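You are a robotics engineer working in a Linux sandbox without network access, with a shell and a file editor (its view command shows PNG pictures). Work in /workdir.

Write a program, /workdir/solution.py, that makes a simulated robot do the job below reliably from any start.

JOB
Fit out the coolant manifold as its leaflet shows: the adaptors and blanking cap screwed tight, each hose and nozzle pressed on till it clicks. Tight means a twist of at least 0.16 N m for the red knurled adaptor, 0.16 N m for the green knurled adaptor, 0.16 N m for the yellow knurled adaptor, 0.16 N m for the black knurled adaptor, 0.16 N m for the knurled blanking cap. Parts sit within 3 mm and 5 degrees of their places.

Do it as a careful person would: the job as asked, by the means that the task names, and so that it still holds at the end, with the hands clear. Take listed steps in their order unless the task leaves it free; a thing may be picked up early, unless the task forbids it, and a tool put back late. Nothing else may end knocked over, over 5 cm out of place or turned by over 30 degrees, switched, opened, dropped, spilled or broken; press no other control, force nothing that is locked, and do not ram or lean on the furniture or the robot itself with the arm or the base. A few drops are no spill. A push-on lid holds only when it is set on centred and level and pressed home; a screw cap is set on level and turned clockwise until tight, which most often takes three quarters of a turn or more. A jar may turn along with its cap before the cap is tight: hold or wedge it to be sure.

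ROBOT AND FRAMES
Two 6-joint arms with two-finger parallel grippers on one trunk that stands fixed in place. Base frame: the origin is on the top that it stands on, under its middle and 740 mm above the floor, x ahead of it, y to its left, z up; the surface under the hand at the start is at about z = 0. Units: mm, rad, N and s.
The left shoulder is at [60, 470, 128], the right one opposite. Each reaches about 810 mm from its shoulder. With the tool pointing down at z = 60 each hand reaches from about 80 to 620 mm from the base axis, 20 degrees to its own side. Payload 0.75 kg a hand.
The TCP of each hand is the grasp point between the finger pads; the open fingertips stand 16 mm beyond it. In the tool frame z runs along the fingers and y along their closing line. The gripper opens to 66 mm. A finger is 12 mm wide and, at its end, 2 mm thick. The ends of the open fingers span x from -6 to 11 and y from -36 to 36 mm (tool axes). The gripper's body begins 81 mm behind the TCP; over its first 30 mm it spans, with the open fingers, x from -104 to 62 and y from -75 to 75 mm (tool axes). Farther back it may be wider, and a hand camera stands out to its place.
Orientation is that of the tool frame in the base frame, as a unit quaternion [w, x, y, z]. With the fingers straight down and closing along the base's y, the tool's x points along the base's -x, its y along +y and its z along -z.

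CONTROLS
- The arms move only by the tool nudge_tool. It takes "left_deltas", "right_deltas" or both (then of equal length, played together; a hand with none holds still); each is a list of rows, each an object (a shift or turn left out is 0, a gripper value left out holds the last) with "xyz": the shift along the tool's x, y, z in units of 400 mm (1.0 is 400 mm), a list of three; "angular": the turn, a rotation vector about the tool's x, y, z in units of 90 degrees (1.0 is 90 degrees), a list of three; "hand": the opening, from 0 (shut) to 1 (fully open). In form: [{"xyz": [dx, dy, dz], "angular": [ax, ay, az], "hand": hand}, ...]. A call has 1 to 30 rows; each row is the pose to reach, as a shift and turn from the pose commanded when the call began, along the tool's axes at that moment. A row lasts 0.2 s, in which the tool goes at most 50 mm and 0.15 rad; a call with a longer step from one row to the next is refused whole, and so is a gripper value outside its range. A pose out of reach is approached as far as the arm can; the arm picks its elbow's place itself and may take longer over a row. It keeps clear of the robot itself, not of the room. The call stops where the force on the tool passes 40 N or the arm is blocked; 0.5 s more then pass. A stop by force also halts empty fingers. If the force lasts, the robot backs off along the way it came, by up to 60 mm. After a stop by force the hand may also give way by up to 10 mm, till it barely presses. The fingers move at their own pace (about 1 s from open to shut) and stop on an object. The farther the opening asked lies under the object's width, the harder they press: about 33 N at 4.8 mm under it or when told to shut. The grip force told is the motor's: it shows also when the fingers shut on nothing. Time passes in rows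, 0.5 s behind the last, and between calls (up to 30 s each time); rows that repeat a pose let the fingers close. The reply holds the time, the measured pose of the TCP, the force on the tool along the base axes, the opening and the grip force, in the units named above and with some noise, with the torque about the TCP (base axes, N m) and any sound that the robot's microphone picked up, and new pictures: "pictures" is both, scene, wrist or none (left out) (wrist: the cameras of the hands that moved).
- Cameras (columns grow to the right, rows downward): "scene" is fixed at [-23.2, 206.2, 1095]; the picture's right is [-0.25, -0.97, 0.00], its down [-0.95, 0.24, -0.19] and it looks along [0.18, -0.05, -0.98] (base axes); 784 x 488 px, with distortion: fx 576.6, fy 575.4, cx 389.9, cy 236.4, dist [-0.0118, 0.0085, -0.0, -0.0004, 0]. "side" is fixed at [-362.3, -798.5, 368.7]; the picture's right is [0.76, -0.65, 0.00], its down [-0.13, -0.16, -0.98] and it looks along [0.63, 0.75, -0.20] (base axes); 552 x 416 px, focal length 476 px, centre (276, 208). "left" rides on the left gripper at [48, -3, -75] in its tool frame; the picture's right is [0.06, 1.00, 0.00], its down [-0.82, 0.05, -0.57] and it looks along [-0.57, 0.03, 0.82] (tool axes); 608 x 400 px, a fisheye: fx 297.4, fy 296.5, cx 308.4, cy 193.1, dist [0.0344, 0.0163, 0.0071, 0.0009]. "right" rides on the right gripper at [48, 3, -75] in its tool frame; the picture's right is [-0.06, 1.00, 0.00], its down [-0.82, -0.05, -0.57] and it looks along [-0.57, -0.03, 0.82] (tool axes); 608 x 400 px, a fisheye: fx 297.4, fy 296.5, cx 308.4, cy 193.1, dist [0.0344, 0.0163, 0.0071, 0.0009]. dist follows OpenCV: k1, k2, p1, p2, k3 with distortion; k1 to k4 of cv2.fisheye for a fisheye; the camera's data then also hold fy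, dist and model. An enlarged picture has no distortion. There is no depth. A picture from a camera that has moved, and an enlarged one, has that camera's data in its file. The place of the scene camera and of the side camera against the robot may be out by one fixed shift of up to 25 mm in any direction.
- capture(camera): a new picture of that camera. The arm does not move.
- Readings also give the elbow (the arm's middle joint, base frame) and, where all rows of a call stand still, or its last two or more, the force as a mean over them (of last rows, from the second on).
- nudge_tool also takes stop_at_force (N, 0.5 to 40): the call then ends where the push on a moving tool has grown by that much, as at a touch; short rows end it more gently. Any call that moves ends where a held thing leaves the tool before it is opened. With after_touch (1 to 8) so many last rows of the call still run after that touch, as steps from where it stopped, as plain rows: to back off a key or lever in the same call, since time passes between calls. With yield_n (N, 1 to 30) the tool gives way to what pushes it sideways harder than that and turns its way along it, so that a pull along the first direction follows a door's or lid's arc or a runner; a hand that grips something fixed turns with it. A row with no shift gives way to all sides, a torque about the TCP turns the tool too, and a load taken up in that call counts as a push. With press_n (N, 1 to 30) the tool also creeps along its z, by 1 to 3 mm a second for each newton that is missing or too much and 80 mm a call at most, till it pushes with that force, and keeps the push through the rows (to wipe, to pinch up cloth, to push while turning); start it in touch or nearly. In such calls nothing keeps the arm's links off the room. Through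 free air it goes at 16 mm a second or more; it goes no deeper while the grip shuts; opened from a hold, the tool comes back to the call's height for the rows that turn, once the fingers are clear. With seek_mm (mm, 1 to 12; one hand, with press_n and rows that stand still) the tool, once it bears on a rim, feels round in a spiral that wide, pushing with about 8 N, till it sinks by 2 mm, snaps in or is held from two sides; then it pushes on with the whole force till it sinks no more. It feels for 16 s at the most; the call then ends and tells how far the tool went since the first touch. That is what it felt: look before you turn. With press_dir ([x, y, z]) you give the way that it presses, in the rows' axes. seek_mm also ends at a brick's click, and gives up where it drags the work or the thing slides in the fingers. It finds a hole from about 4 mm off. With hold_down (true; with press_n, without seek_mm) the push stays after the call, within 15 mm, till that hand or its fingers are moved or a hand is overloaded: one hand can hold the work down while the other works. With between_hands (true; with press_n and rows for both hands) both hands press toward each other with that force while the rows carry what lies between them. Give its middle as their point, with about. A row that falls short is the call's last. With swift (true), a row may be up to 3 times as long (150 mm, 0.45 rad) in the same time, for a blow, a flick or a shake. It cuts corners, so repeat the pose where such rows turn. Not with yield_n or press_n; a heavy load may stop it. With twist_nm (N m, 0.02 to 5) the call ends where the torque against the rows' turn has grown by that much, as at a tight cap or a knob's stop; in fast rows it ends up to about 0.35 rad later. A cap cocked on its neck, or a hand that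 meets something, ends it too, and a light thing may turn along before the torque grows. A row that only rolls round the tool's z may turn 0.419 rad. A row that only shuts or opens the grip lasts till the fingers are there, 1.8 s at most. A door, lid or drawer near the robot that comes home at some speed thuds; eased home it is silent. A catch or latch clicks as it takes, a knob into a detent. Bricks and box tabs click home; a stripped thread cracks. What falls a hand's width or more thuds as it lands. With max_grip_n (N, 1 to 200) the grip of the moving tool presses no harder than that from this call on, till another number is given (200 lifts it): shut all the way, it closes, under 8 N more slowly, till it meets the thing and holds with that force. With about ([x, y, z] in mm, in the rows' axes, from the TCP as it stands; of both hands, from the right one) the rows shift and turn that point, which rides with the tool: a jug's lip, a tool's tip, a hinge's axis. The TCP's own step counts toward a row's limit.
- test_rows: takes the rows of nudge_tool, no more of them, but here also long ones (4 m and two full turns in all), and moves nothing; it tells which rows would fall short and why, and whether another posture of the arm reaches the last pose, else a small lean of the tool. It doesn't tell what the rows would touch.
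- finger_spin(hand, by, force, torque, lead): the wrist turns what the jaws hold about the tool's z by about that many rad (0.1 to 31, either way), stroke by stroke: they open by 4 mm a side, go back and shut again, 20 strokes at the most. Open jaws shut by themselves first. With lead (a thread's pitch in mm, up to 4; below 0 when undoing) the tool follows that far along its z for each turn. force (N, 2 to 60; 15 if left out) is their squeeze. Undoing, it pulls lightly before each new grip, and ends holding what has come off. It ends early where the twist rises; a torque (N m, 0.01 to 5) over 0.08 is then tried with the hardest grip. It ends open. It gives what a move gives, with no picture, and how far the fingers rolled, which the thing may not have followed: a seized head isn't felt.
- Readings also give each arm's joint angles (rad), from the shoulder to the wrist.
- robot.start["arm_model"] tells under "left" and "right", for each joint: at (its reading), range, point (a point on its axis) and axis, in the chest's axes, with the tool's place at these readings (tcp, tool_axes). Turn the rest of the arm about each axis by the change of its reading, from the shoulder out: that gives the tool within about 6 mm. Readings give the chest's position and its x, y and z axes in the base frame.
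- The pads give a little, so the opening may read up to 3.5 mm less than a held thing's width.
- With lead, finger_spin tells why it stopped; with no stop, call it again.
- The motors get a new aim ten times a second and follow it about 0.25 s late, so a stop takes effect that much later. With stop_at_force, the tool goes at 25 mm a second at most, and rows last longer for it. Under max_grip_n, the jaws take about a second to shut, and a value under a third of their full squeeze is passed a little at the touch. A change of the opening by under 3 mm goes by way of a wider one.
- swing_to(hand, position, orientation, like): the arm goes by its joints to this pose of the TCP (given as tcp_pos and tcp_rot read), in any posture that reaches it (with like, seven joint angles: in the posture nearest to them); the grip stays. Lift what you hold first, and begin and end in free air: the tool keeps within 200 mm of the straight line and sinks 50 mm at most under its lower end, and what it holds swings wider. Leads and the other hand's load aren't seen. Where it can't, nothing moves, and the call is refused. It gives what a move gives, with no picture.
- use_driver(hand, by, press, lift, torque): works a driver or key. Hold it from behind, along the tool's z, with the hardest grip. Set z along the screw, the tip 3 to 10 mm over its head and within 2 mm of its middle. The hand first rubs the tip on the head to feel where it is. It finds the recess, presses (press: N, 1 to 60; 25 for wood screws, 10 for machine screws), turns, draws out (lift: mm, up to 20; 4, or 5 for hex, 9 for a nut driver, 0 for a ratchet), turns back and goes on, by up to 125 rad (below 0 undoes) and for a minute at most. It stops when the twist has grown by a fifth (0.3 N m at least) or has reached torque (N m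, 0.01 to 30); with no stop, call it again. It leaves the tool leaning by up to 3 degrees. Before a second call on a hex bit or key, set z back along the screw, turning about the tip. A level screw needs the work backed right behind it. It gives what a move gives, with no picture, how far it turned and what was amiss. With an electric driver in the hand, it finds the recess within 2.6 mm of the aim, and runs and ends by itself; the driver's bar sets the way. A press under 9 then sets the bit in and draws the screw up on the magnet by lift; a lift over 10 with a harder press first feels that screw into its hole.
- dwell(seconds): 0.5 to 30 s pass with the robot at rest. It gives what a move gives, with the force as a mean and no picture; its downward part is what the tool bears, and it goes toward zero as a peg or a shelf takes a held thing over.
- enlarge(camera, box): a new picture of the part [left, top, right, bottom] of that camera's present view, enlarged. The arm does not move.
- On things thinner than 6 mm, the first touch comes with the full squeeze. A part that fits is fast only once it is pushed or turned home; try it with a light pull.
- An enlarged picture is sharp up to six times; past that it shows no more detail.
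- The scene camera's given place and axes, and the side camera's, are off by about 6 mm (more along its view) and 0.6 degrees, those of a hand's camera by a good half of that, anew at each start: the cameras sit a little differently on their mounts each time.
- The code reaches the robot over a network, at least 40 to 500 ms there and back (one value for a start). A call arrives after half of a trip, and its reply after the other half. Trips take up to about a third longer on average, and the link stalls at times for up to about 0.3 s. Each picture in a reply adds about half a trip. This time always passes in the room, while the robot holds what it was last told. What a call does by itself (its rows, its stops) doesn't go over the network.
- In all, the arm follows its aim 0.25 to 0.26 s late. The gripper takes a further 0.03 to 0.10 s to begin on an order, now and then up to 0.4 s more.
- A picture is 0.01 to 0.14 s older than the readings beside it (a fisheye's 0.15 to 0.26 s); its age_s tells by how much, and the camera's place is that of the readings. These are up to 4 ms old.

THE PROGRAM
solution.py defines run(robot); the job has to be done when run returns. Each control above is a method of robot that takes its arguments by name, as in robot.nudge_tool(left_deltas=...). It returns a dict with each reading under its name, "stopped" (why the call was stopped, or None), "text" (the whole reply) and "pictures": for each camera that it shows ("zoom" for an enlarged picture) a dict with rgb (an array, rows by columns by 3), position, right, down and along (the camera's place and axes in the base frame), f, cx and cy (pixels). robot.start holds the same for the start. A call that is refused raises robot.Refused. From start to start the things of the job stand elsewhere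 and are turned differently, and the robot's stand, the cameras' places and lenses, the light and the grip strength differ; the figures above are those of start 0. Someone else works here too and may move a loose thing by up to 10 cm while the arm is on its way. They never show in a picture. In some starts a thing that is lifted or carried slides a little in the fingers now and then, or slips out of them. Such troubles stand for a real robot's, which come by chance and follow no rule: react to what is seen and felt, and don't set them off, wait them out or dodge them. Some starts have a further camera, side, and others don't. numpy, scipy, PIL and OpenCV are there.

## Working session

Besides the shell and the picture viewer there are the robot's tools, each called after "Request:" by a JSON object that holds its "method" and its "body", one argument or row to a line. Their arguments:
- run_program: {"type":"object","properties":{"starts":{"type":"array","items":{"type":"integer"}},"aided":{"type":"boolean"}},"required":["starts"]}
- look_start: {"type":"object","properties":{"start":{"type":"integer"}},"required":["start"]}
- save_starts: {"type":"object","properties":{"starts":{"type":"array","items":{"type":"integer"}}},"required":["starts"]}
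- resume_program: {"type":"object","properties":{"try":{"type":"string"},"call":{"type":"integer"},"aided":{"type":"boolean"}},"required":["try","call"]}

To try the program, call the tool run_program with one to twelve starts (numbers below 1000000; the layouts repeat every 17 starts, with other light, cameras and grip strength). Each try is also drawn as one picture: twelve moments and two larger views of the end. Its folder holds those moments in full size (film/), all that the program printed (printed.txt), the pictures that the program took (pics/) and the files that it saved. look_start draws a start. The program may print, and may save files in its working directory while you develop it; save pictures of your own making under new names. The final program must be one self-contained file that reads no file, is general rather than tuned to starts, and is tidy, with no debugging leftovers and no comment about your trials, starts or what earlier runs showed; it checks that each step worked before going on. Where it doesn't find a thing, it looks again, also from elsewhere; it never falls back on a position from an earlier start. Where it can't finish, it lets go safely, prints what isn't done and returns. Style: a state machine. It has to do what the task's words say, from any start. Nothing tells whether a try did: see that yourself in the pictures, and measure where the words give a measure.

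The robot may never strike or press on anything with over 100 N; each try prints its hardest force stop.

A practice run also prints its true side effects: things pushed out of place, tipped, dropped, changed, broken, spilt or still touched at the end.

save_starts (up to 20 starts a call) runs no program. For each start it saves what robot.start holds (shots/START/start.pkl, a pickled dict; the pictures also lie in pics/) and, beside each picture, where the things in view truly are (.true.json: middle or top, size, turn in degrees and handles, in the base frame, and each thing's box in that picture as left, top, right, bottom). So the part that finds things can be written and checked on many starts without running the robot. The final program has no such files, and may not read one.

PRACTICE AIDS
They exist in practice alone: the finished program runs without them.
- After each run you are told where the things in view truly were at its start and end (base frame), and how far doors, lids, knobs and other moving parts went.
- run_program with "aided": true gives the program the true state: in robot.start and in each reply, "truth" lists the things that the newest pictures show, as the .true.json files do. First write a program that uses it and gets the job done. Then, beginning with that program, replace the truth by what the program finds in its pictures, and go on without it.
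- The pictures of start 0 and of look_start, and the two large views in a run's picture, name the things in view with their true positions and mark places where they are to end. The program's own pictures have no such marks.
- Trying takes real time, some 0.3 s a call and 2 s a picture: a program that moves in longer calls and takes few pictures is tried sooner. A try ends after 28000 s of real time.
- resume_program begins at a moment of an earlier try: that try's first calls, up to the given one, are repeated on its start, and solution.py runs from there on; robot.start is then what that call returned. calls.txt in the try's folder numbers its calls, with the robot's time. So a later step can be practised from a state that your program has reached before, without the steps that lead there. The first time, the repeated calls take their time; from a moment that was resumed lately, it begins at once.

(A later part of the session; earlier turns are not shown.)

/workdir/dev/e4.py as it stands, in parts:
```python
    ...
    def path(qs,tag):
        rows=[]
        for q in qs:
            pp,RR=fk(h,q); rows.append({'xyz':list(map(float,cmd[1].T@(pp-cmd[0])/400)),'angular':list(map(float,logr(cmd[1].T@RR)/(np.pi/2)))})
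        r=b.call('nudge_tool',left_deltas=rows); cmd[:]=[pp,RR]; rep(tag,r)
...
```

```bash
cd /workdir; grep -vE "settle|reply" runs/042_start81/log.txt | cut -c1-220 | head -120
```

```text
[1 489] SURVEY 
[64 652]  found [('needle nozzle', 'loose', 0.78, 104), ('blanking cap', 'loose', 0.58, 92), ('black adaptor', 'loose', 0.79, 30)]
[64 652]   where blanking cap loose [ 344.5 -157.4   12.2] t92 true [345.0, -151.0, 13.0] 89
[64 652] CHOOSE  real 426
[64 652]  plan flare nozzle right at [ 268.2 -117.     0.5] tilt 0 lean -0 h 10 open 47.4 cost 0.2 0.5 ('bench', array([245., -75.,   0.]), 0)
[64 652] APPROACH flare nozzle
[68 690]   look v1.00 s0.95 err[-0.5  0.6  0.8] tilt 0.1/0 z18 
[70 692]   look v1.00 s0.97 err[-0.5  0.6  0.9] tilt 0.1/0 z18 
[70 692] GRASP flare nozzle
[76 698]   lower n6 [-0.8 -0.7 -1.3] ax0.3 [16.4 10.4  8.   5.9  4.4  1.4 -1.3]
[86 708]   look v0.74 s0.95 inhand [ 1.6  0.1 15.5] d[-0.3  0.1 -0.1] ax[0.2 0.3] err[-1.1 -0.1  1.8] tilt 0.8/1 z63 
[86 708]  opening 20.6
[86 708] CARRY flare nozzle
[88 712]   look v0.74 s1.00 inhand [ 1.5  0.1 15.4] d[-0.1 -0.  -0.1] ax[0.4 0.4] err[-0.8  1.6  2.7] tilt 23.7/24 z66 
[88 712] SET_DOWN flare nozzle
[100 723]   lower n9 [-1.7  0.6  6.7] ax0.7 [18.2 17.9 15.9 11.9  9.1  7.9  7.7  7.   6.7  6.6]
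[103 726]   look v1.00 s0.96 err[-0.5  0.7  0.9] tilt 0.1/0 z18 
[103 726] CHOOSE  real 563
[103 726]  plan blanking cap right at [ 351.3 -163.5   12.6] tilt 92 lean -95 h 9 open 40 cost 1.5 0.6 ('bench', array([148.3, -54. ,  12.6]), 92)
[103 726] APPROACH blanking cap
[107 735]   look v1.00 s0.47 err[ 0.3 -1.7 -0.8] tilt 92.8/89 z13 
[110 738]   look v1.00 s0.70 err[-0.4 -1.5 -0.8] tilt 92.9/89 z13 
[110 738] PINCH blanking cap
[115 743]   lower n5 [-0.2 -0.1  0.9] ax0.7 [16.6 10.2  7.5  4.5  2.7  0.9]
[119 755] RECOVER blanking cap
[134 767]   lower n15 [0.1 1.5 3.7] ax2.9 [55.1 49.2 43.7 38.9 32.1 27.6 23.4 17.5 13.4 10.2  5.7  3.7  3.5  3.4  3.3  3.4]
[136 771] SURVEY 
[198 934]  found [('needle nozzle', 'loose', 0.75, 104), ('blanking cap', 'loose', 0.52, 180), ('black adaptor', 'loose', 0.79, 31)]
[198 934]   where blanking cap loose [157.4 -56.4   9. ] t180 true [155.0, -54.0, 13.0] 90
[198 934]   where flare nozzle loose [234.5 -74.3  18.6] t0 true [235.0, -71.0, 18.0] 0
[198 934] CHOOSE  real 1023
[198 934]  plan blanking cap left at [157.4 -56.4  18. ] tilt 180 lean 180 h 10 open 46.0 cost 0.3 27.5 ('bench', array([155., 150.,  18.]), 180)
[198 934] APPROACH blanking cap
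[205 980]   look v1.00 s0.43 err[-1.2  1.6 -4.3] tilt 180.0/90 z13 
[209 984]   look v1.00 s0.58 err[-0.2  2.2 -4.5] tilt 180.0/90 z13 
[209 984] GRASP blanking cap
[216 990]   lower n7 [0.  0.3 0.4] ax0.7 [16.2 12.9 11.1  7.8  5.2  4.   3.6  0.5]
[217 992] TROUBLE the fingers didn't close on it
[217 992] PRINT grasp, blanking cap: the fingers didn't close on it
[217 992] RECOVER blanking cap
[219 996] SURVEY 
[280 1152]  found [('needle nozzle', 'loose', 0.76, 104), ('blanking cap', 'loose', 0.61, 89), ('black adaptor', 'loose', 0.78, 30)]
[280 1152]   where blanking cap loose [148.8 -55.   12.4] t89 true [149.0, -53.0, 13.0] 90
[280 1152]   where flare nozzle loose [234.4 -74.5  18.6] t0 true [235.0, -71.0, 18.0] 0
[280 1152] CHOOSE  real 1313
[280 1152]  plan blanking cap left at [140.1 -57.3  12.3] tilt 89 lean 75 h 10 open 46.0 cost 0.5 4.0 ('bench', array([241.8, 106.8,   5.3]), 24)
[280 1152] APPROACH blanking cap
[287 1199]   look v1.00 s0.75 err[-0.1  2.  -0.7] tilt 88.8/90 z13 
[289 1201]   look v1.00 s0.73 err[ 0.3  2.1 -0.7] tilt 88.8/90 z13 
[289 1201] GRASP blanking cap
[295 1206]   lower n6 [ 0.8  0.9 -0.6] ax0.7 [18.6 11.4  9.   6.8  3.8  1.6 -0.5]
[304 1215]   look v0.68 s0.79 inhand [12.1  0.   8.9] d[-0.2  0.  -0.3] ax[-55.6   0. ] err[ 0.8  1.7 -1.5] tilt 88.8/90 z54 
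[304 1215]  opening 24.8
[304 1215] CARRY blanking cap
[307 1222]   look v0.68 s0.80 inhand [11.9 -0.1  8.6] d[-0.3 -0.1 -0.3] ax[-55.4   0.1] err[ 2.4  0.6 -0.3] tilt 22.7/24 z68 
[307 1222] SET_DOWN blanking cap
[316 1230]   lower n7 [ 0.6 -1.4  5.9] ax0.6 [21.5 15.9 11.7  8.8  6.5  6.4  6.3  6.3]
[319 1234]   look v0.75 s0.79 err[-0.6  1.8  0.6] tilt 0.2/0 z9 
[319 1234] CHOOSE  real 1402
[319 1234]  plan yellow adaptor right at [165.9  63.3   0.3] tilt 0 lean -0 h 10 open 46.0 cost 0.2 0.0 fit
[319 1234] APPROACH yellow adaptor
[327 1251]   look v1.00 s0.94 err[ 0.4  1.5 -0.2] tilt 0.1/0 z16 
[330 1254]   look v1.00 s0.96 err[ 0.3  1.5 -0.2] tilt 0.1/0 z16 
[330 1254] GRASP yellow adaptor
[338 1261]   lower n8 [-0.7 -1.8 -3.2] ax0.9 [18.6 17.2  9.4  6.4  5.4  5.   2.7  2.  -3.3]
[344 1267]   look v0.72 s0.95 inhand [ 2.1 -0.  16.5] d[-0.3 -0.  -0.4] ax[-0.5 -0. ] err[1.1 1.2 0.2] tilt 1.4/1 z59 
[344 1267]  opening 24.8
[344 1267] CARRY yellow adaptor
[346 1271]   look v0.71 s0.97 inhand [ 2.1 -0.  16.5] d[-0. -0.  0.] ax[-0.5  0.1] err[0.2 0.1 1. ] tilt 0.4/0 z112 
[346 1271] SEAT yellow adaptor
[349 1274]   look v0.73 s0.84 inhand [ 2.2 -0.  16.5] d[0.1 0.  0. ] ax[-0.8  0.1] err[-0.1 -0.5  0. ] tilt 1.5/2 z81 
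[360 1283]   lower n10 [0.1 0.1 3.1] ax0.3 [22.3 19.8 12.4  9.3  7.8  5.6  3.5  3.5  3.4  3.1  3. ]
[362 1287] VERIFY yellow adaptor
[363 1287]   look v1.00 s0.96 err[-0.2 -0.4 -0.1] tilt 0.3/0 z62 yaw127 
[363 1287] SCREW yellow adaptor
[367 1295]   look v1.00 s0.82 err[-0.1 -0.4 -0.6] tilt 0.1/0 z62 yaw127 [('blanking cap', 1.0, 0.39)]
[408 1362]   tighten from 18.2 0.06 0.20 0.20 0.15 0.15 0.07 0.11 0.21 0.26 0.22 0.10 0.05 0.24 =0.24 moved [-0.5  1.3  1. ]
[423 1382]   tighten from 19.7 0.09 0.16 0.22 0.23 0.18 0.12 0.07 0.22 0.27 0.18 =0.23 moved [-3.1  3.8  0.7]
[436 1400]   tighten from 20.9 0.15 0.11 0.17 0.21 0.20 0.04 0.28 0.27 0.20 0.15 =0.27 moved [-1.3  2.7  0.8]
[438 1404]  turned 22.2
[438 1404] VERIFY yellow adaptor
[439 1404]   look v1.00 s0.84 err[-0.4  0.1 -1. ] tilt 0.4/0 z58 yaw135 
[439 1404] CHOOSE  real 1597
[439 1404]  plan black adaptor left at [332.2 297.3   5.9] tilt 30 lean -30 h 10 open 46.0 cost 0.4 0.9 fit
[439 1404] APPROACH black adaptor
[445 1418]   look v1.00 s0.69 err[ 5.3  0.9 -0.3] tilt 30.3/31 z20 
[447 1420]   look v1.00 s0.68 err[ 5.   0.6 -0.3] tilt 30.3/31 z20 
[447 1420] GRASP black adaptor
[453 1425]   lower n6 [-0.4 -0.5  0.9] ax0.1 [18.8 13.7 10.5  7.7  5.8  2.9  1.2]
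[456 1429]   look v0.78 s0.86 inhand [-4.1  0.  18.2] d[-0.3  0.  -0.7] ax[28.7  0.1] err[ 5.3  1.3 -1.8] tilt 30.1/31 z72 
[456 1429]  opening 24.8
[456 1429] CARRY black adaptor
[459 1439]   look v0.76 s0.88 inhand [-3.9  0.1 17.9] d[ 0.2  0.  -0.2] ax[28.5  0.1] err[-0.6  0.2 -0.2] tilt 0.5/2 z108 
[459 1439] SEAT black adaptor
[461 1440]   look v0.76 s0.91 inhand [-3.7  0.1 17.6] d[ 0.2  0.  -0.3] ax[28.5  0.1] err[-0.1 -0.2  2.1] tilt 0.9/1 z77 
[471 1449]   lower n9 [ 0.2 -0.5  5.2] ax0.5 [20.6 15.2  9.8  9.6  8.1  5.6  5.3  5.3  5.3  5.3]
[473 1453] VERIFY black adaptor
[474 1453]   look v1.00 s0.99 err[-0.5 -0.3  0.5] tilt 0.5/0 z62 yaw-108 
[474 1453] SCREW black adaptor
[481 1471]   look v1.00 s0.81 err[-0.4 -0.5 -0.2] tilt 0.7/0 z62 yaw-108 
[514 1529]   tighten from 18.2 0.16 0.15 0.19 0.11 0.16 0.16 0.18 0.02 0.24 0.36 =0.24 moved [ 1.9 -2.9 -0.2]
[525 1544]   tighten from 19.3 0.07 0.29 0.18 0.16 0.12 0.11 0.34 =0.29 moved [ 4.8 -2.8 -0.1]
[527 1547]  turned 20.2
[527 1547] VERIFY black adaptor
[528 1547]   look v1.00 s0.86 err[-0.1 -0.2  0.3] tilt 0.1/0 z58 yaw-102 
[528 1547] CHOOSE  real 1760
[528 1547]  plan blanking cap left at [242.6 106.3   0. ] tilt 0 lean -0 h 10 open 46.0 cost 0.2 0.0 fit
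[528 1547] APPROACH blanking cap
[534 1562]   look v1.00 s0.72 err[2.2 1.6 0.2] tilt 0.2/0 z9 
[537 1565]   look v1.00 s0.80 err[2.1 2.4 0.2] tilt 0.2/0 z9 
[537 1565] GRASP blanking cap
[544 1571]   lower n7 [-0.4 -0.3 -0.4] ax1.1 [19.8 14.7 10.9  9.7  6.3  3.7  2.3 -0.1]
[547 1575]   look v0.74 s0.66 inhand [-0.9 -0.1 17.5] d[-2.  -0.1 -1.5] ax[4.2 0.3] err[ 1.8  0.9 -0.9] tilt 3.0/0 z58 
[547 1575]  opening 24.6
[547 1575] CARRY blanking cap
[549 1578]   look v0.75 s0.85 inhand [-0.9 -0.  17. ] d[-0.1  0.1 -0.5] ax[4.9 0. ] err[0.2 0.7 0.7] tilt 0.7/3 z103 
[549 1578] SEAT blanking cap
[551 1580]   look v0.76 s0.81 inhand [-0.9  0.1 16.8] d[ 0.   0.1 -0.2] ax[ 5.1 -0.3] err[0.  1.1 2.2] tilt 1.5/3 z72 
[563 1590]   lower n10 [-0.1  0.1  5.3] ax0.3 [22.4 21.5 16.  12.4  7.5  6.4  5.5  5.5  5.5  5.5  5.5]
[565 1594] VERIFY blanking cap
```

```bash
cd /workdir; cat > solution.py <<'P'
import sys; sys.path.insert(0,'/workdir/dev'); import spy, sol
def run(robot): spy.run(robot, stop=lambda job,n: job.troubles>=12)
P
df -h /workdir | tail -1; du -sh runs
```

```text
/dev/vda        252G   23G   59G  28% /
20G	runs
```

Request:
{"method": "run_program", "body": {
  "starts": [116,117,118,119,120,121,122,123,124,125],
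  "aided": true
}}

```text
start 116: the program ran to its end; ended at 1519 s after 989 calls; force stops 0; side effects: none; picture: runs/043_start116/film.png
truly, at the start (base frame, mm): red knurled adaptor middle [497.0, 15.0, 16.0], turned 81.0 degrees; longest hose middle [440.0, -125.0, 60.0], turned -90.0 degrees; cone nozzle middle [489.0, -141.0, 18.0], turned -53.0 degrees; green knurled adaptor middle [438.0, 382.0, 16.0], turned -109.0 degrees; medium hose middle [244.0, -44.0, 30.0], turned -126.0 degrees; needle nozzle middle [214.0, -270.0, 25.0], turned 128.0 degrees; yellow knurled adaptor middle [369.0, 142.0, 16.0], turned -64.0 degrees; short hose middle [347.0, -236.0, 22.0], turned 40.0 degrees; flare nozzle middle [294.0, 184.0, 18.0], turned 85.0 degrees; black knurled adaptor middle [430.0, 95.0, 16.0], turned 180.0 degrees; long hose middle [502.0, -71.0, 39.0], turned -84.0 degrees; stub nozzle middle [361.0, -85.0, 12.0], turned 118.0 degrees; knurled blanking cap middle [272.0, 116.0, 9.0], turned -176.0 degrees; hose board middle [350.0, -155.0, 10.0], turned -90.0 degrees; fittings board middle [350.0, 295.0, 9.0], turned -90.0 degrees; coolant header leaflet middle [631.0, 55.0, 133.0], turned -90.0 degrees
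truly, at the end (base frame, mm): red knurled adaptor middle [335.0, 178.0, 58.0], turned -119.0 degrees; longest hose middle [335.0, 178.0, 113.0], turned -96.0 degrees; cone nozzle middle [335.0, 178.0, 171.0], turned -144.0 degrees; green knurled adaptor middle [335.0, 124.0, 58.0], turned -88.0 degrees; medium hose middle [335.0, 124.0, 95.0], turned -92.0 degrees; needle nozzle middle [335.0, 124.0, 143.0], turned 172.0 degrees; yellow knurled adaptor middle [335.0, 16.0, 58.0], turned -41.0 degrees; short hose middle [335.0, 16.0, 87.0], turned -122.0 degrees; flare nozzle middle [335.0, 16.0, 118.0], turned -53.0 degrees; black knurled adaptor middle [335.0, -38.0, 58.0], turned -113.0 degrees; long hose middle [335.0, -38.0, 104.0], turned -13.0 degrees; stub nozzle middle [335.0, -38.0, 147.0], turned 36.0 degrees; knurled blanking cap middle [335.0, 70.0, 51.0], turned -163.0 degrees; blue spacer middle [290.0, -415.0, 20.0], turned -90.0 degrees; brass bush middle [375.0, -415.0, 26.0], turned -90.0 degrees; red spacer middle [290.0, -335.0, 21.0], turned -90.0 degrees
approach, blanking cap: the blanking cap isn't where it was
calls 989 t 1519.2 real 2029 fitted 13 clicks 12 pops 4 MB 254

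start 117: the program ran to its end; ended at 1396 s after 818 calls; force stops 0; side effects: none; picture: runs/043_start117/film.png
truly, at the start (base frame, mm): red knurled adaptor middle [181.0, 39.0, 16.0], turned -54.0 degrees; longest hose middle [440.0, -75.0, 60.0], turned -90.0 degrees; cone nozzle middle [256.0, 213.0, 18.0], turned -174.0 degrees; green knurled adaptor middle [461.0, 185.0, 16.0], turned 154.0 degrees; medium hose middle [162.0, -62.0, 30.0], turned -9.0 degrees; needle nozzle middle [227.0, 0.0, 25.0], turned 166.0 degrees; yellow knurled adaptor middle [162.0, 193.0, 16.0], turned -155.0 degrees; short hose middle [307.0, -159.0, 34.0], turned -121.0 degrees; flare nozzle middle [206.0, 121.0, 18.0], turned 104.0 degrees; black knurled adaptor middle [296.0, 250.0, 16.0], turned -168.0 degrees; long hose middle [255.0, -184.0, 39.0], turned 170.0 degrees; stub nozzle middle [241.0, -107.0, 24.0], turned 47.0 degrees; knurled blanking cap middle [401.0, 219.0, 9.0], turned -59.0 degrees; brass bush middle [375.0, -365.0, 26.0], turned -90.0 degrees; knurled nut middle [455.0, -365.0, 20.0], turned -90.0 degrees; wheel arbor middle [455.0, -285.0, 104.0], turned -90.0 degrees
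truly, at the end (base frame, mm): red knurled adaptor middle [335.0, 228.0, 58.0], turned -23.0 degrees; longest hose middle [335.0, 228.0, 113.0], turned -78.0 degrees; cone nozzle middle [335.0, 228.0, 171.0], turned -11.0 degrees; green knurled adaptor middle [335.0, 174.0, 58.0], turned 143.0 degrees; medium hose middle [335.0, 174.0, 95.0], turned 23.0 degrees; needle nozzle middle [335.0, 174.0, 143.0], turned -172.0 degrees; yellow knurled adaptor middle [335.0, 66.0, 58.0], turned -140.0 degrees; short hose middle [335.0, 66.0, 87.0], turned 22.0 degrees; flare nozzle middle [335.0, 66.0, 118.0], turned 103.0 degrees; black knurled adaptor middle [335.0, 12.0, 58.0], turned 101.0 degrees; long hose middle [335.0, 12.0, 104.0], turned 149.0 degrees; stub nozzle middle [335.0, 12.0, 147.0], turned -129.0 degrees; knurled blanking cap middle [335.0, 120.0, 51.0], turned -123.0 degrees; blue spacer middle [290.0, -365.0, 20.0], turned -90.0 degrees; brass bush middle [375.0, -365.0, 26.0], turned -90.0 degrees; fittings board middle [350.0, 345.0, 9.0], turned -90.0 degrees
calls 818 t 1395.5 real 1873 fitted 13 clicks 12 pops 4 MB 226

start 118: the program ran to its end; ended at 1478 s after 1017 calls; force stops 0; side effects: none; picture: runs/043_start118/film.png
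truly, at the start (base frame, mm): red knurled adaptor middle [262.0, -75.0, 16.0], turned -81.0 degrees; longest hose middle [399.0, -177.0, 60.0], turned -82.0 degrees; cone nozzle middle [472.0, -296.0, 18.0], turned 31.0 degrees; green knurled adaptor middle [230.0, 92.0, 16.0], turned -109.0 degrees; medium hose middle [385.0, -225.0, 42.0], turned -68.0 degrees; needle nozzle middle [189.0, -61.0, 25.0], turned -19.0 degrees; yellow knurled adaptor middle [298.0, 54.0, 16.0], turned -24.0 degrees; short hose middle [183.0, 76.0, 22.0], turned -26.0 degrees; flare nozzle middle [402.0, 143.0, 18.0], turned 151.0 degrees; black knurled adaptor middle [198.0, 188.0, 16.0], turned 99.0 degrees; long hose middle [412.0, -115.0, 39.0], turned -84.0 degrees; stub nozzle middle [505.0, -104.0, 12.0], turned 8.0 degrees; knurled blanking cap middle [412.0, -43.0, 9.0], turned 50.0 degrees; fittings board middle [350.0, 245.0, 9.0], turned -90.0 degrees; hose board middle [314.0, -219.0, 10.0], turned -82.0 degrees; coolant header leaflet middle [629.0, 20.0, 133.0], turned -90.0 degrees
truly, at the end (base frame, mm): red knurled adaptor middle [335.0, 128.0, 58.0], turned -50.0 degrees; longest hose middle [335.0, 128.0, 113.0], turned -29.0 degrees; cone nozzle middle [335.0, 128.0, 171.0], turned -162.0 degrees; green knurled adaptor middle [335.0, 74.0, 58.0], turned -127.0 degrees; medium hose middle [335.0, 74.0, 95.0], turned -51.0 degrees; needle nozzle middle [335.0, 74.0, 143.0], turned 16.0 degrees; yellow knurled adaptor middle [335.0, -34.0, 58.0], turned -72.0 degrees; short hose middle [335.0, -34.0, 87.0], turned -164.0 degrees; flare nozzle middle [335.0, -34.0, 118.0], turned -110.0 degrees; black knurled adaptor middle [335.0, -88.0, 58.0], turned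 37.0 degrees; long hose middle [335.0, -88.0, 104.0], turned 28.0 degrees; stub nozzle middle [335.0, -88.0, 147.0], turned -87.0 degrees; knurled blanking cap middle [335.0, 20.0, 51.0], turned 57.0 degrees; blue spacer middle [290.0, -465.0, 20.0], turned -90.0 degrees; red spacer middle [290.0, -385.0, 21.0], turned -90.0 degrees; brass bush middle [375.0, -465.0, 26.0], turned -90.0 degrees
calls 1017 t 1478.1 real 1980 fitted 13 clicks 12 pops 4 MB 213

start 119: the program ran to its end; ended at 1197 s after 812 calls; force stops 0; side effects: none; picture: runs/043_start119/film.png
truly, at the start (base frame, mm): red knurled adaptor middle [390.0, 36.0, 16.0], turned -17.0 degrees; longest hose middle [355.0, -122.0, 60.0], turned -84.0 degrees; cone nozzle middle [147.0, 130.0, 18.0], turned -60.0 degrees; green knurled adaptor middle [91.0, -11.0, 16.0], turned 137.0 degrees; medium hose middle [98.0, -179.0, 30.0], turned -158.0 degrees; needle nozzle middle [353.0, 103.0, 25.0], turned -22.0 degrees; yellow knurled adaptor middle [299.0, 389.0, 16.0], turned -40.0 degrees; short hose middle [346.0, 185.0, 22.0], turned -151.0 degrees; flare nozzle middle [68.0, 105.0, 18.0], turned 118.0 degrees; black knurled adaptor middle [139.0, 54.0, 16.0], turned 32.0 degrees; long hose middle [310.0, 119.0, 39.0], turned -96.0 degrees; stub nozzle middle [251.0, -263.0, 12.0], turned -170.0 degrees; knurled blanking cap middle [90.0, 309.0, 9.0], turned 55.0 degrees; wheel arbor middle [355.0, -335.0, 104.0], turned -90.0 degrees; knurled nut middle [355.0, -415.0, 20.0], turned -90.0 degrees; wheel pack leaflet middle [529.0, -560.0, 133.0], turned -90.0 degrees
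truly, at the end (base frame, mm): red knurled adaptor middle [235.0, 178.0, 58.0], turned -19.0 degrees; longest hose middle [235.0, 178.0, 113.0], turned -78.0 degrees; cone nozzle middle [235.0, 178.0, 171.0], turned 28.0 degrees; green knurled adaptor middle [235.0, 124.0, 58.0], turned 130.0 degrees; medium hose middle [235.0, 124.0, 95.0], turned -137.0 degrees; needle nozzle middle [235.0, 124.0, 143.0], turned -28.0 degrees; yellow knurled adaptor middle [235.0, 16.0, 58.0], turned -49.0 degrees; short hose middle [235.0, 16.0, 87.0], turned -176.0 degrees; flare nozzle middle [235.0, 16.0, 118.0], turned 146.0 degrees; black knurled adaptor middle [235.0, -38.0, 58.0], turned 20.0 degrees; long hose middle [235.0, -38.0, 104.0], turned -124.0 degrees; stub nozzle middle [235.0, -38.0, 147.0], turned 180.0 degrees; knurled blanking cap middle [235.0, 70.0, 51.0], turned 91.0 degrees; wheel arbor middle [355.0, -335.0, 104.0], turned -90.0 degrees; brass bush middle [275.0, -415.0, 26.0], turned -90.0 degrees; blue spacer middle [190.0, -415.0, 20.0], turned -90.0 degrees
calls 812 t 1197.2 real 1709 fitted 13 clicks 12 pops 4 MB 213

start 120: the program ran to its end; ended at 1663 s after 1031 calls; force stops 0; side effects: none; picture: runs/043_start120/film.png
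truly, at the start (base frame, mm): red knurled adaptor middle [400.0, 58.0, 16.0], turned 116.0 degrees; longest hose middle [483.0, -158.0, 60.0], turned -87.0 degrees; cone nozzle middle [477.0, -34.0, 18.0], turned -128.0 degrees; green knurled adaptor middle [510.0, 317.0, 16.0], turned -80.0 degrees; medium hose middle [247.0, -4.0, 30.0], turned -37.0 degrees; needle nozzle middle [354.0, -290.0, 25.0], turned -144.0 degrees; yellow knurled adaptor middle [504.0, 29.0, 16.0], turned -85.0 degrees; short hose middle [297.0, -191.0, 34.0], turned 125.0 degrees; flare nozzle middle [447.0, 55.0, 18.0], turned 11.0 degrees; black knurled adaptor middle [241.0, 149.0, 16.0], turned 175.0 degrees; long hose middle [421.0, -92.0, 10.0], turned -178.0 degrees; stub nozzle middle [275.0, -297.0, 12.0], turned 34.0 degrees; knurled blanking cap middle [168.0, 248.0, 9.0], turned 67.0 degrees; hose board middle [394.0, -192.0, 10.0], turned -87.0 degrees; coolant header leaflet middle [629.0, 20.0, 133.0], turned -90.0 degrees; fittings board middle [377.0, 255.0, 9.0], turned -92.0 degrees
truly, at the end (base frame, mm): red knurled adaptor middle [335.0, 128.0, 58.0], turned 94.0 degrees; longest hose middle [335.0, 128.0, 113.0], turned -44.0 degrees; cone nozzle middle [335.0, 128.0, 171.0], turned -6.0 degrees; green knurled adaptor middle [335.0, 74.0, 58.0], turned -154.0 degrees; medium hose middle [335.0, 74.0, 95.0], turned -34.0 degrees; needle nozzle middle [335.0, 74.0, 143.0], turned 52.0 degrees; yellow knurled adaptor middle [335.0, -34.0, 58.0], turned -99.0 degrees; short hose middle [335.0, -34.0, 87.0], turned 135.0 degrees; flare nozzle middle [335.0, -34.0, 118.0], turned 5.0 degrees; black knurled adaptor middle [335.0, -88.0, 58.0], turned 19.0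 degrees; long hose middle [335.0, -88.0, 104.0], turned 168.0 degrees; stub nozzle middle [335.0, -88.0, 147.0], turned 44.0 degrees; knurled blanking cap middle [335.0, 20.0, 51.0], turned 76.0 degrees; blue spacer middle [290.0, -465.0, 20.0], turned -90.0 degrees; red spacer middle [290.0, -385.0, 21.0], turned -90.0 degrees; brass bush middle [375.0, -465.0, 26.0], turned -90.0 degrees
approach, red adaptor: the red adaptor isn't where it was
calls 1031 t 1662.4 real 2241 fitted 13 clicks 12 pops 4 MB 263

start 121: the program ran to its end; ended at 1358 s after 906 calls; force stops 0; side effects: none; picture: runs/043_start121/film.png
truly, at the start (base frame, mm): red knurled adaptor middle [334.0, 344.0, 16.0], turned -76.0 degrees; longest hose middle [452.0, -210.0, 60.0], turned -94.0 degrees; cone nozzle middle [251.0, -72.0, 18.0], turned 135.0 degrees; green knurled adaptor middle [458.0, 35.0, 16.0], turned -23.0 degrees; medium hose middle [177.0, -225.0, 30.0], turned -131.0 degrees; needle nozzle middle [475.0, -282.0, 37.0], turned 143.0 degrees; yellow knurled adaptor middle [266.0, 112.0, 16.0], turned -97.0 degrees; short hose middle [270.0, -119.0, 22.0], turned -50.0 degrees; flare nozzle middle [488.0, 98.0, 18.0], turned -127.0 degrees; black knurled adaptor middle [180.0, -67.0, 16.0], turned -166.0 degrees; long hose middle [507.0, -93.0, 39.0], turned 161.0 degrees; stub nozzle middle [371.0, -16.0, 12.0], turned -19.0 degrees; knurled blanking cap middle [298.0, 237.0, 21.0], turned -96.0 degrees; wheel arbor middle [455.0, -385.0, 104.0], turned -90.0 degrees; brass bush middle [375.0, -465.0, 26.0], turned -90.0 degrees; knurled nut middle [455.0, -465.0, 20.0], turned -90.0 degrees
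truly, at the end (base frame, mm): red knurled adaptor middle [335.0, 128.0, 58.0], turned -110.0 degrees; longest hose middle [335.0, 128.0, 113.0], turned -2.0 degrees; cone nozzle middle [335.0, 128.0, 171.0], turned -131.0 degrees; green knurled adaptor middle [335.0, 74.0, 58.0], turned -43.0 degrees; medium hose middle [335.0, 74.0, 95.0], turned -134.0 degrees; needle nozzle middle [335.0, 74.0, 143.0], turned -148.0 degrees; yellow knurled adaptor middle [335.0, -34.0, 58.0], turned -90.0 degrees; short hose middle [335.0, -34.0, 87.0], turned -57.0 degrees; flare nozzle middle [335.0, -34.0, 118.0], turned -144.0 degrees; black knurled adaptor middle [335.0, -88.0, 58.0], turned -179.0 degrees; long hose middle [335.0, -88.0, 104.0], turned 175.0 degrees; stub nozzle middle [335.0, -88.0, 147.0], turned -155.0 degrees; knurled blanking cap middle [335.0, 20.0, 51.0], turned -83.0 degrees; blue spacer middle [290.0, -465.0, 20.0], turned -90.0 degrees; red spacer middle [290.0, -385.0, 21.0], turned -90.0 degrees; brass bush middle [375.0, -465.0, 26.0], turned -90.0 degrees
calls 906 t 1357.8 real 1866 fitted 13 clicks 13 pops 5 MB 225

start 122: the program ran to its end; ended at 1655 s after 1047 calls; force stops 0; side effects: none; picture: runs/043_start122/film.png
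truly, at the start (base frame, mm): red knurled adaptor middle [469.0, 50.0, 16.0], turned -74.0 degrees; longest hose middle [460.0, -147.0, 60.0], turned -82.0 degrees; cone nozzle middle [421.0, -65.0, 18.0], turned 126.0 degrees; green knurled adaptor middle [398.0, 366.0, 16.0], turned -35.0 degrees; medium hose middle [275.0, -282.0, 30.0], turned 103.0 degrees; needle nozzle middle [203.0, -141.0, 25.0], turned -142.0 degrees; yellow knurled adaptor middle [214.0, 335.0, 16.0], turned 36.0 degrees; short hose middle [535.0, -248.0, 22.0], turned -35.0 degrees; flare nozzle middle [191.0, -199.0, 18.0], turned -112.0 degrees; black knurled adaptor middle [165.0, -30.0, 16.0], turned -137.0 degrees; long hose middle [465.0, -61.0, 39.0], turned 121.0 degrees; stub nozzle middle [378.0, 57.0, 12.0], turned -67.0 degrees; knurled blanking cap middle [206.0, 178.0, 9.0], turned -18.0 degrees; wheel arbor middle [455.0, -385.0, 104.0], turned -90.0 degrees; brass bush middle [375.0, -465.0, 26.0], turned -90.0 degrees; knurled nut middle [455.0, -465.0, 20.0], turned -90.0 degrees
truly, at the end (base frame, mm): red knurled adaptor middle [335.0, 128.0, 58.0], turned -79.0 degrees; longest hose middle [335.0, 128.0, 113.0], turned -50.0 degrees; cone nozzle middle [335.0, 128.0, 171.0], turned 75.0 degrees; green knurled adaptor middle [335.0, 74.0, 58.0], turned -69.0 degrees; medium hose middle [335.0, 74.0, 95.0], turned 102.0 degrees; needle nozzle middle [335.0, 74.0, 143.0], turned -18.0 degrees; yellow knurled adaptor middle [335.0, -34.0, 58.0], turned 155.0 degrees; short hose middle [335.0, -34.0, 87.0], turned -61.0 degrees; flare nozzle middle [335.0, -34.0, 118.0], turned -108.0 degrees; black knurled adaptor middle [335.0, -88.0, 58.0], turned -145.0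 degrees; long hose middle [335.0, -88.0, 104.0], turned 177.0 degrees; stub nozzle middle [335.0, -88.0, 147.0], turned 7.0 degrees; knurled blanking cap middle [335.0, 20.0, 51.0], turned -64.0 degrees; blue spacer middle [290.0, -465.0, 20.0], turned -90.0 degrees; red spacer middle [290.0, -385.0, 21.0], turned -90.0 degrees; brass bush middle [375.0, -465.0, 26.0], turned -90.0 degrees
approach, flare nozzle: the flare nozzle isn't where it was
calls 1047 t 1654.6 real 2144 fitted 13 clicks 15 pops 7 MB 265

start 123: the program ran to its end; ended at 1516 s after 975 calls; force stops 0; side effects: none; picture: runs/043_start123/film.png
truly, at the start (base frame, mm): red knurled adaptor middle [363.0, 338.0, 28.0], turned -31.0 degrees; longest hose middle [455.0, -158.0, 60.0], turned -90.0 degrees; cone nozzle middle [427.0, -263.0, 18.0], turned -32.0 degrees; green knurled adaptor middle [412.0, 90.0, 16.0], turned 125.0 degrees; medium hose middle [350.0, -180.0, 42.0], turned -103.0 degrees; needle nozzle middle [477.0, 10.0, 25.0], turned -9.0 degrees; yellow knurled adaptor middle [270.0, 120.0, 16.0], turned -92.0 degrees; short hose middle [247.0, -48.0, 22.0], turned 66.0 degrees; flare nozzle middle [176.0, -205.0, 18.0], turned 87.0 degrees; black knurled adaptor middle [260.0, 18.0, 16.0], turned -46.0 degrees; long hose middle [516.0, -224.0, 39.0], turned -102.0 degrees; stub nozzle middle [394.0, -2.0, 12.0], turned 9.0 degrees; knurled blanking cap middle [198.0, 172.0, 9.0], turned -33.0 degrees; brass bush middle [375.0, -465.0, 26.0], turned -90.0 degrees; knurled nut middle [455.0, -465.0, 20.0], turned -90.0 degrees; narrow grinding wheel middle [370.0, -765.0, 28.0], turned -90.0 degrees
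truly, at the end (base frame, mm): red knurled adaptor middle [335.0, 128.0, 58.0], turned -48.0 degrees; longest hose middle [335.0, 128.0, 113.0], turned -48.0 degrees; cone nozzle middle [335.0, 128.0, 171.0], turned -39.0 degrees; green knurled adaptor middle [335.0, 74.0, 58.0], turned 105.0 degrees; medium hose middle [335.0, 74.0, 95.0], turned -71.0 degrees; needle nozzle middle [335.0, 74.0, 143.0], turned -19.0 degrees; yellow knurled adaptor middle [335.0, -34.0, 58.0], turned -101.0 degrees; short hose middle [335.0, -34.0, 87.0], turned 63.0 degrees; flare nozzle middle [335.0, -34.0, 118.0], turned 80.0 degrees; black knurled adaptor middle [335.0, -88.0, 58.0], turned -63.0 degrees; long hose middle [335.0, -88.0, 104.0], turned -111.0 degrees; stub nozzle middle [335.0, -88.0, 147.0], turned -75.0 degrees; knurled blanking cap middle [335.0, 20.0, 51.0], turned -23.0 degrees; blue spacer middle [290.0, -465.0, 20.0], turned -90.0 degrees; red spacer middle [290.0, -385.0, 21.0], turned -90.0 degrees; brass bush middle [375.0, -465.0, 26.0], turned -90.0 degrees
calls 975 t 1516.1 real 1950 fitted 13 clicks 14 pops 6 MB 213

start 124: the program ran to its end; ended at 1336 s after 980 calls; force stops 0; side effects: none; picture: runs/043_start124/film.png
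truly, at the start (base frame, mm): red knurled adaptor middle [180.0, -31.0, 16.0], turned 19.0 degrees; longest hose middle [369.0, -126.0, 60.0], turned -87.0 degrees; cone nozzle middle [481.0, -232.0, 18.0], turned -171.0 degrees; green knurled adaptor middle [270.0, 383.0, 16.0], turned -107.0 degrees; medium hose middle [450.0, 9.0, 30.0], turned 29.0 degrees; needle nozzle middle [292.0, 103.0, 25.0], turned -14.0 degrees; yellow knurled adaptor middle [465.0, 133.0, 16.0], turned -59.0 degrees; short hose middle [237.0, 144.0, 22.0], turned 83.0 degrees; flare nozzle middle [414.0, 89.0, 18.0], turned 130.0 degrees; black knurled adaptor middle [225.0, 188.0, 16.0], turned -36.0 degrees; long hose middle [227.0, 55.0, 39.0], turned -53.0 degrees; stub nozzle middle [214.0, -249.0, 11.0], turned 14.0 degrees; knurled blanking cap middle [173.0, 207.0, 9.0], turned 150.0 degrees; brass bush middle [375.0, -415.0, 26.0], turned -90.0 degrees; wheel arbor middle [455.0, -335.0, 104.0], turned -90.0 degrees; knurled nut middle [455.0, -415.0, 20.0], turned -90.0 degrees
truly, at the end (base frame, mm): red knurled adaptor middle [335.0, 178.0, 58.0], turned 59.0 degrees; longest hose middle [335.0, 178.0, 113.0], turned -79.0 degrees; cone nozzle middle [335.0, 178.0, 171.0], turned -103.0 degrees; green knurled adaptor middle [335.0, 124.0, 58.0], turned -100.0 degrees; medium hose middle [335.0, 124.0, 95.0], turned 18.0 degrees; needle nozzle middle [335.0, 124.0, 143.0], turned -93.0 degrees; yellow knurled adaptor middle [335.0, 16.0, 58.0], turned -70.0 degrees; short hose middle [335.0, 16.0, 87.0], turned 89.0 degrees; flare nozzle middle [335.0, 16.0, 118.0], turned 61.0 degrees; black knurled adaptor middle [335.0, -38.0, 58.0], turned -31.0 degrees; long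 hose middle [335.0, -38.0, 104.0], turned -57.0 degrees; stub nozzle middle [335.0, -38.0, 147.0], turned -152.0 degrees; knurled blanking cap middle [335.0, 70.0, 51.0], turned 158.0 degrees; blue spacer middle [290.0, -415.0, 20.0], turned -90.0 degrees; brass bush middle [375.0, -415.0, 26.0], turned -90.0 degrees; red spacer middle [290.0, -335.0, 21.0], turned -90.0 degrees
calls 980 t 1336.1 real 1945 fitted 13 clicks 12 pops 4 MB 213

start 125: the program ran to its end; ended at 1512 s after 1038 calls; force stops 0; side effects: none; picture: runs/043_start125/film.png
truly, at the start (base frame, mm): red knurled adaptor middle [246.0, 184.0, 28.0], turned -59.0 degrees; longest hose middle [419.0, -170.0, 60.0], turned -90.0 degrees; cone nozzle middle [436.0, -99.0, 18.0], turned 34.0 degrees; green knurled adaptor middle [174.0, -25.0, 16.0], turned -50.0 degrees; medium hose middle [279.0, -292.0, 30.0], turned -6.0 degrees; needle nozzle middle [299.0, 51.0, 25.0], turned 142.0 degrees; yellow knurled adaptor middle [460.0, 66.0, 16.0], turned -173.0 degrees; short hose middle [452.0, -38.0, 22.0], turned -99.0 degrees; flare nozzle middle [323.0, -133.0, 27.0], turned 42.0 degrees; black knurled adaptor middle [302.0, 368.0, 16.0], turned 135.0 degrees; long hose middle [498.0, -138.0, 39.0], turned -179.0 degrees; stub nozzle middle [276.0, -7.0, 12.0], turned 108.0 degrees; knurled blanking cap middle [468.0, 6.0, 9.0], turned 24.0 degrees; hose board middle [329.0, -200.0, 10.0], turned -90.0 degrees; fittings board middle [302.0, 242.0, 9.0], turned -87.0 degrees; coolant header leaflet middle [599.0, 153.0, 133.0], turned -89.0 degrees
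truly, at the end (base frame, mm): red knurled adaptor middle [335.0, 128.0, 58.0], turned -41.0 degrees; longest hose middle [335.0, 128.0, 113.0], turned -54.0 degrees; cone nozzle middle [335.0, 128.0, 171.0], turned -10.0 degrees; green knurled adaptor middle [335.0, 74.0, 58.0], turned -37.0 degrees; medium hose middle [335.0, 74.0, 95.0], turned 18.0 degrees; needle nozzle middle [335.0, 74.0, 143.0], turned 83.0 degrees; yellow knurled adaptor middle [335.0, -34.0, 58.0], turned 172.0 degrees; short hose middle [335.0, -34.0, 87.0], turned -90.0 degrees; flare nozzle middle [335.0, -34.0, 118.0], turned -31.0 degrees; black knurled adaptor middle [335.0, -88.0, 58.0], turned -119.0 degrees; long hose middle [335.0, -88.0, 104.0], turned -88.0 degrees; stub nozzle middle [335.0, -88.0, 147.0], turned 163.0 degrees; knurled blanking cap middle [335.0, 20.0, 51.0], turned 23.0 degrees; blue spacer middle [290.0, -465.0, 20.0], turned -90.0 degrees; red spacer middle [290.0, -385.0, 21.0], turned -90.0 degrees; brass bush middle [375.0, -465.0, 26.0], turned -90.0 degrees
approach, black adaptor: the black adaptor isn't where it was
calls 1038 t 1511.6 real 2130 fitted 13 clicks 13 pops 5 MB 269
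```

```bash
cd /workdir; ls runs | tail -12; cat solution.py | head -5; cat dev/tight.py | head -40; grep -hE "TROUBLE|where " runs/043_start*/log.txt | cut -c1-200
```

```text
041_start98
042_start81
043_start116
043_start117
043_start118
043_start119
043_start120
043_start121
043_start122
043_start123
043_start124
043_start125
import sys; sys.path.insert(0,'/workdir/dev'); import spy, sol
def run(robot): spy.run(robot, stop=lambda job,n: job.troubles>=12)
import sys,re
for run in sys.argv[1:]:
    part=None; out=[]
    for l in open(run+'/log.txt'):
        m=re.search(r'\] SCREW (\w+)',l)
        if m: part=m[1]; y0=None; cur=f'{run[-5:]} {part:8s}'
        elif part:
            m=re.search(r'yaw(-?\d+)',l)
            if m and y0 is None: y0=int(m[1])
            elif m: print(cur,'PAST',-((int(m[1])-y0+180)%360-180)); part=None
            elif 'tighten' in l: cur+=' '+re.sub(r'0\.(\d\d)',r'\1',l.split('tighten from')[1].strip()).replace('moved','').replace('True','T').replace('False','F')+';'
            elif 'TROUBLE' in l: print(cur,l[:80].strip()); part=None
            elif 'reply' in l: cur+=' STOP'
[245 409] TROUBLE the blanking cap isn't where it was
[245 409] PRINT approach, blanking cap: the blanking cap isn't where it was
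[288 487]   where blanking cap loose [213.3 162.6   8.6] t0 true [208.0, 160.0, 9.0] 0
[288 487]   where stub nozzle loose [168.1 -77.9  12. ] t0 true [162.0, -79.0, 12.0] 0
[63 176] TROUBLE the red adaptor isn't where it was
[63 176] PRINT approach, red adaptor: the red adaptor isn't where it was
[110 303]   where red adaptor loose [443.   99.5  15.6] t0 true [438.0, 97.0, 16.0] 0
[755 1174] TROUBLE the flare nozzle isn't where it was
[755 1174] PRINT approach, flare nozzle: the flare nozzle isn't where it was
[795 1255]   where flare nozzle loose [ 152.3 -272.4   18.1] t0 true [154.0, -272.0, 18.0] 0
[461 717] TROUBLE the black adaptor isn't where it was
[461 717] PRINT approach, black adaptor: the black adaptor isn't where it was
[501 789]   where needle nozzle loose [240.4  83.6  25. ] t0 true [236.0, 84.0, 25.0] 0
[501 789]   where flare nozzle loose [246.  -71.5  18.3] t0 true [241.0, -70.0, 18.0] 0
[501 789]   where black adaptor loose [330.4 416.8  15.5] t0 true [327.0, 416.0, 16.0] 0
```

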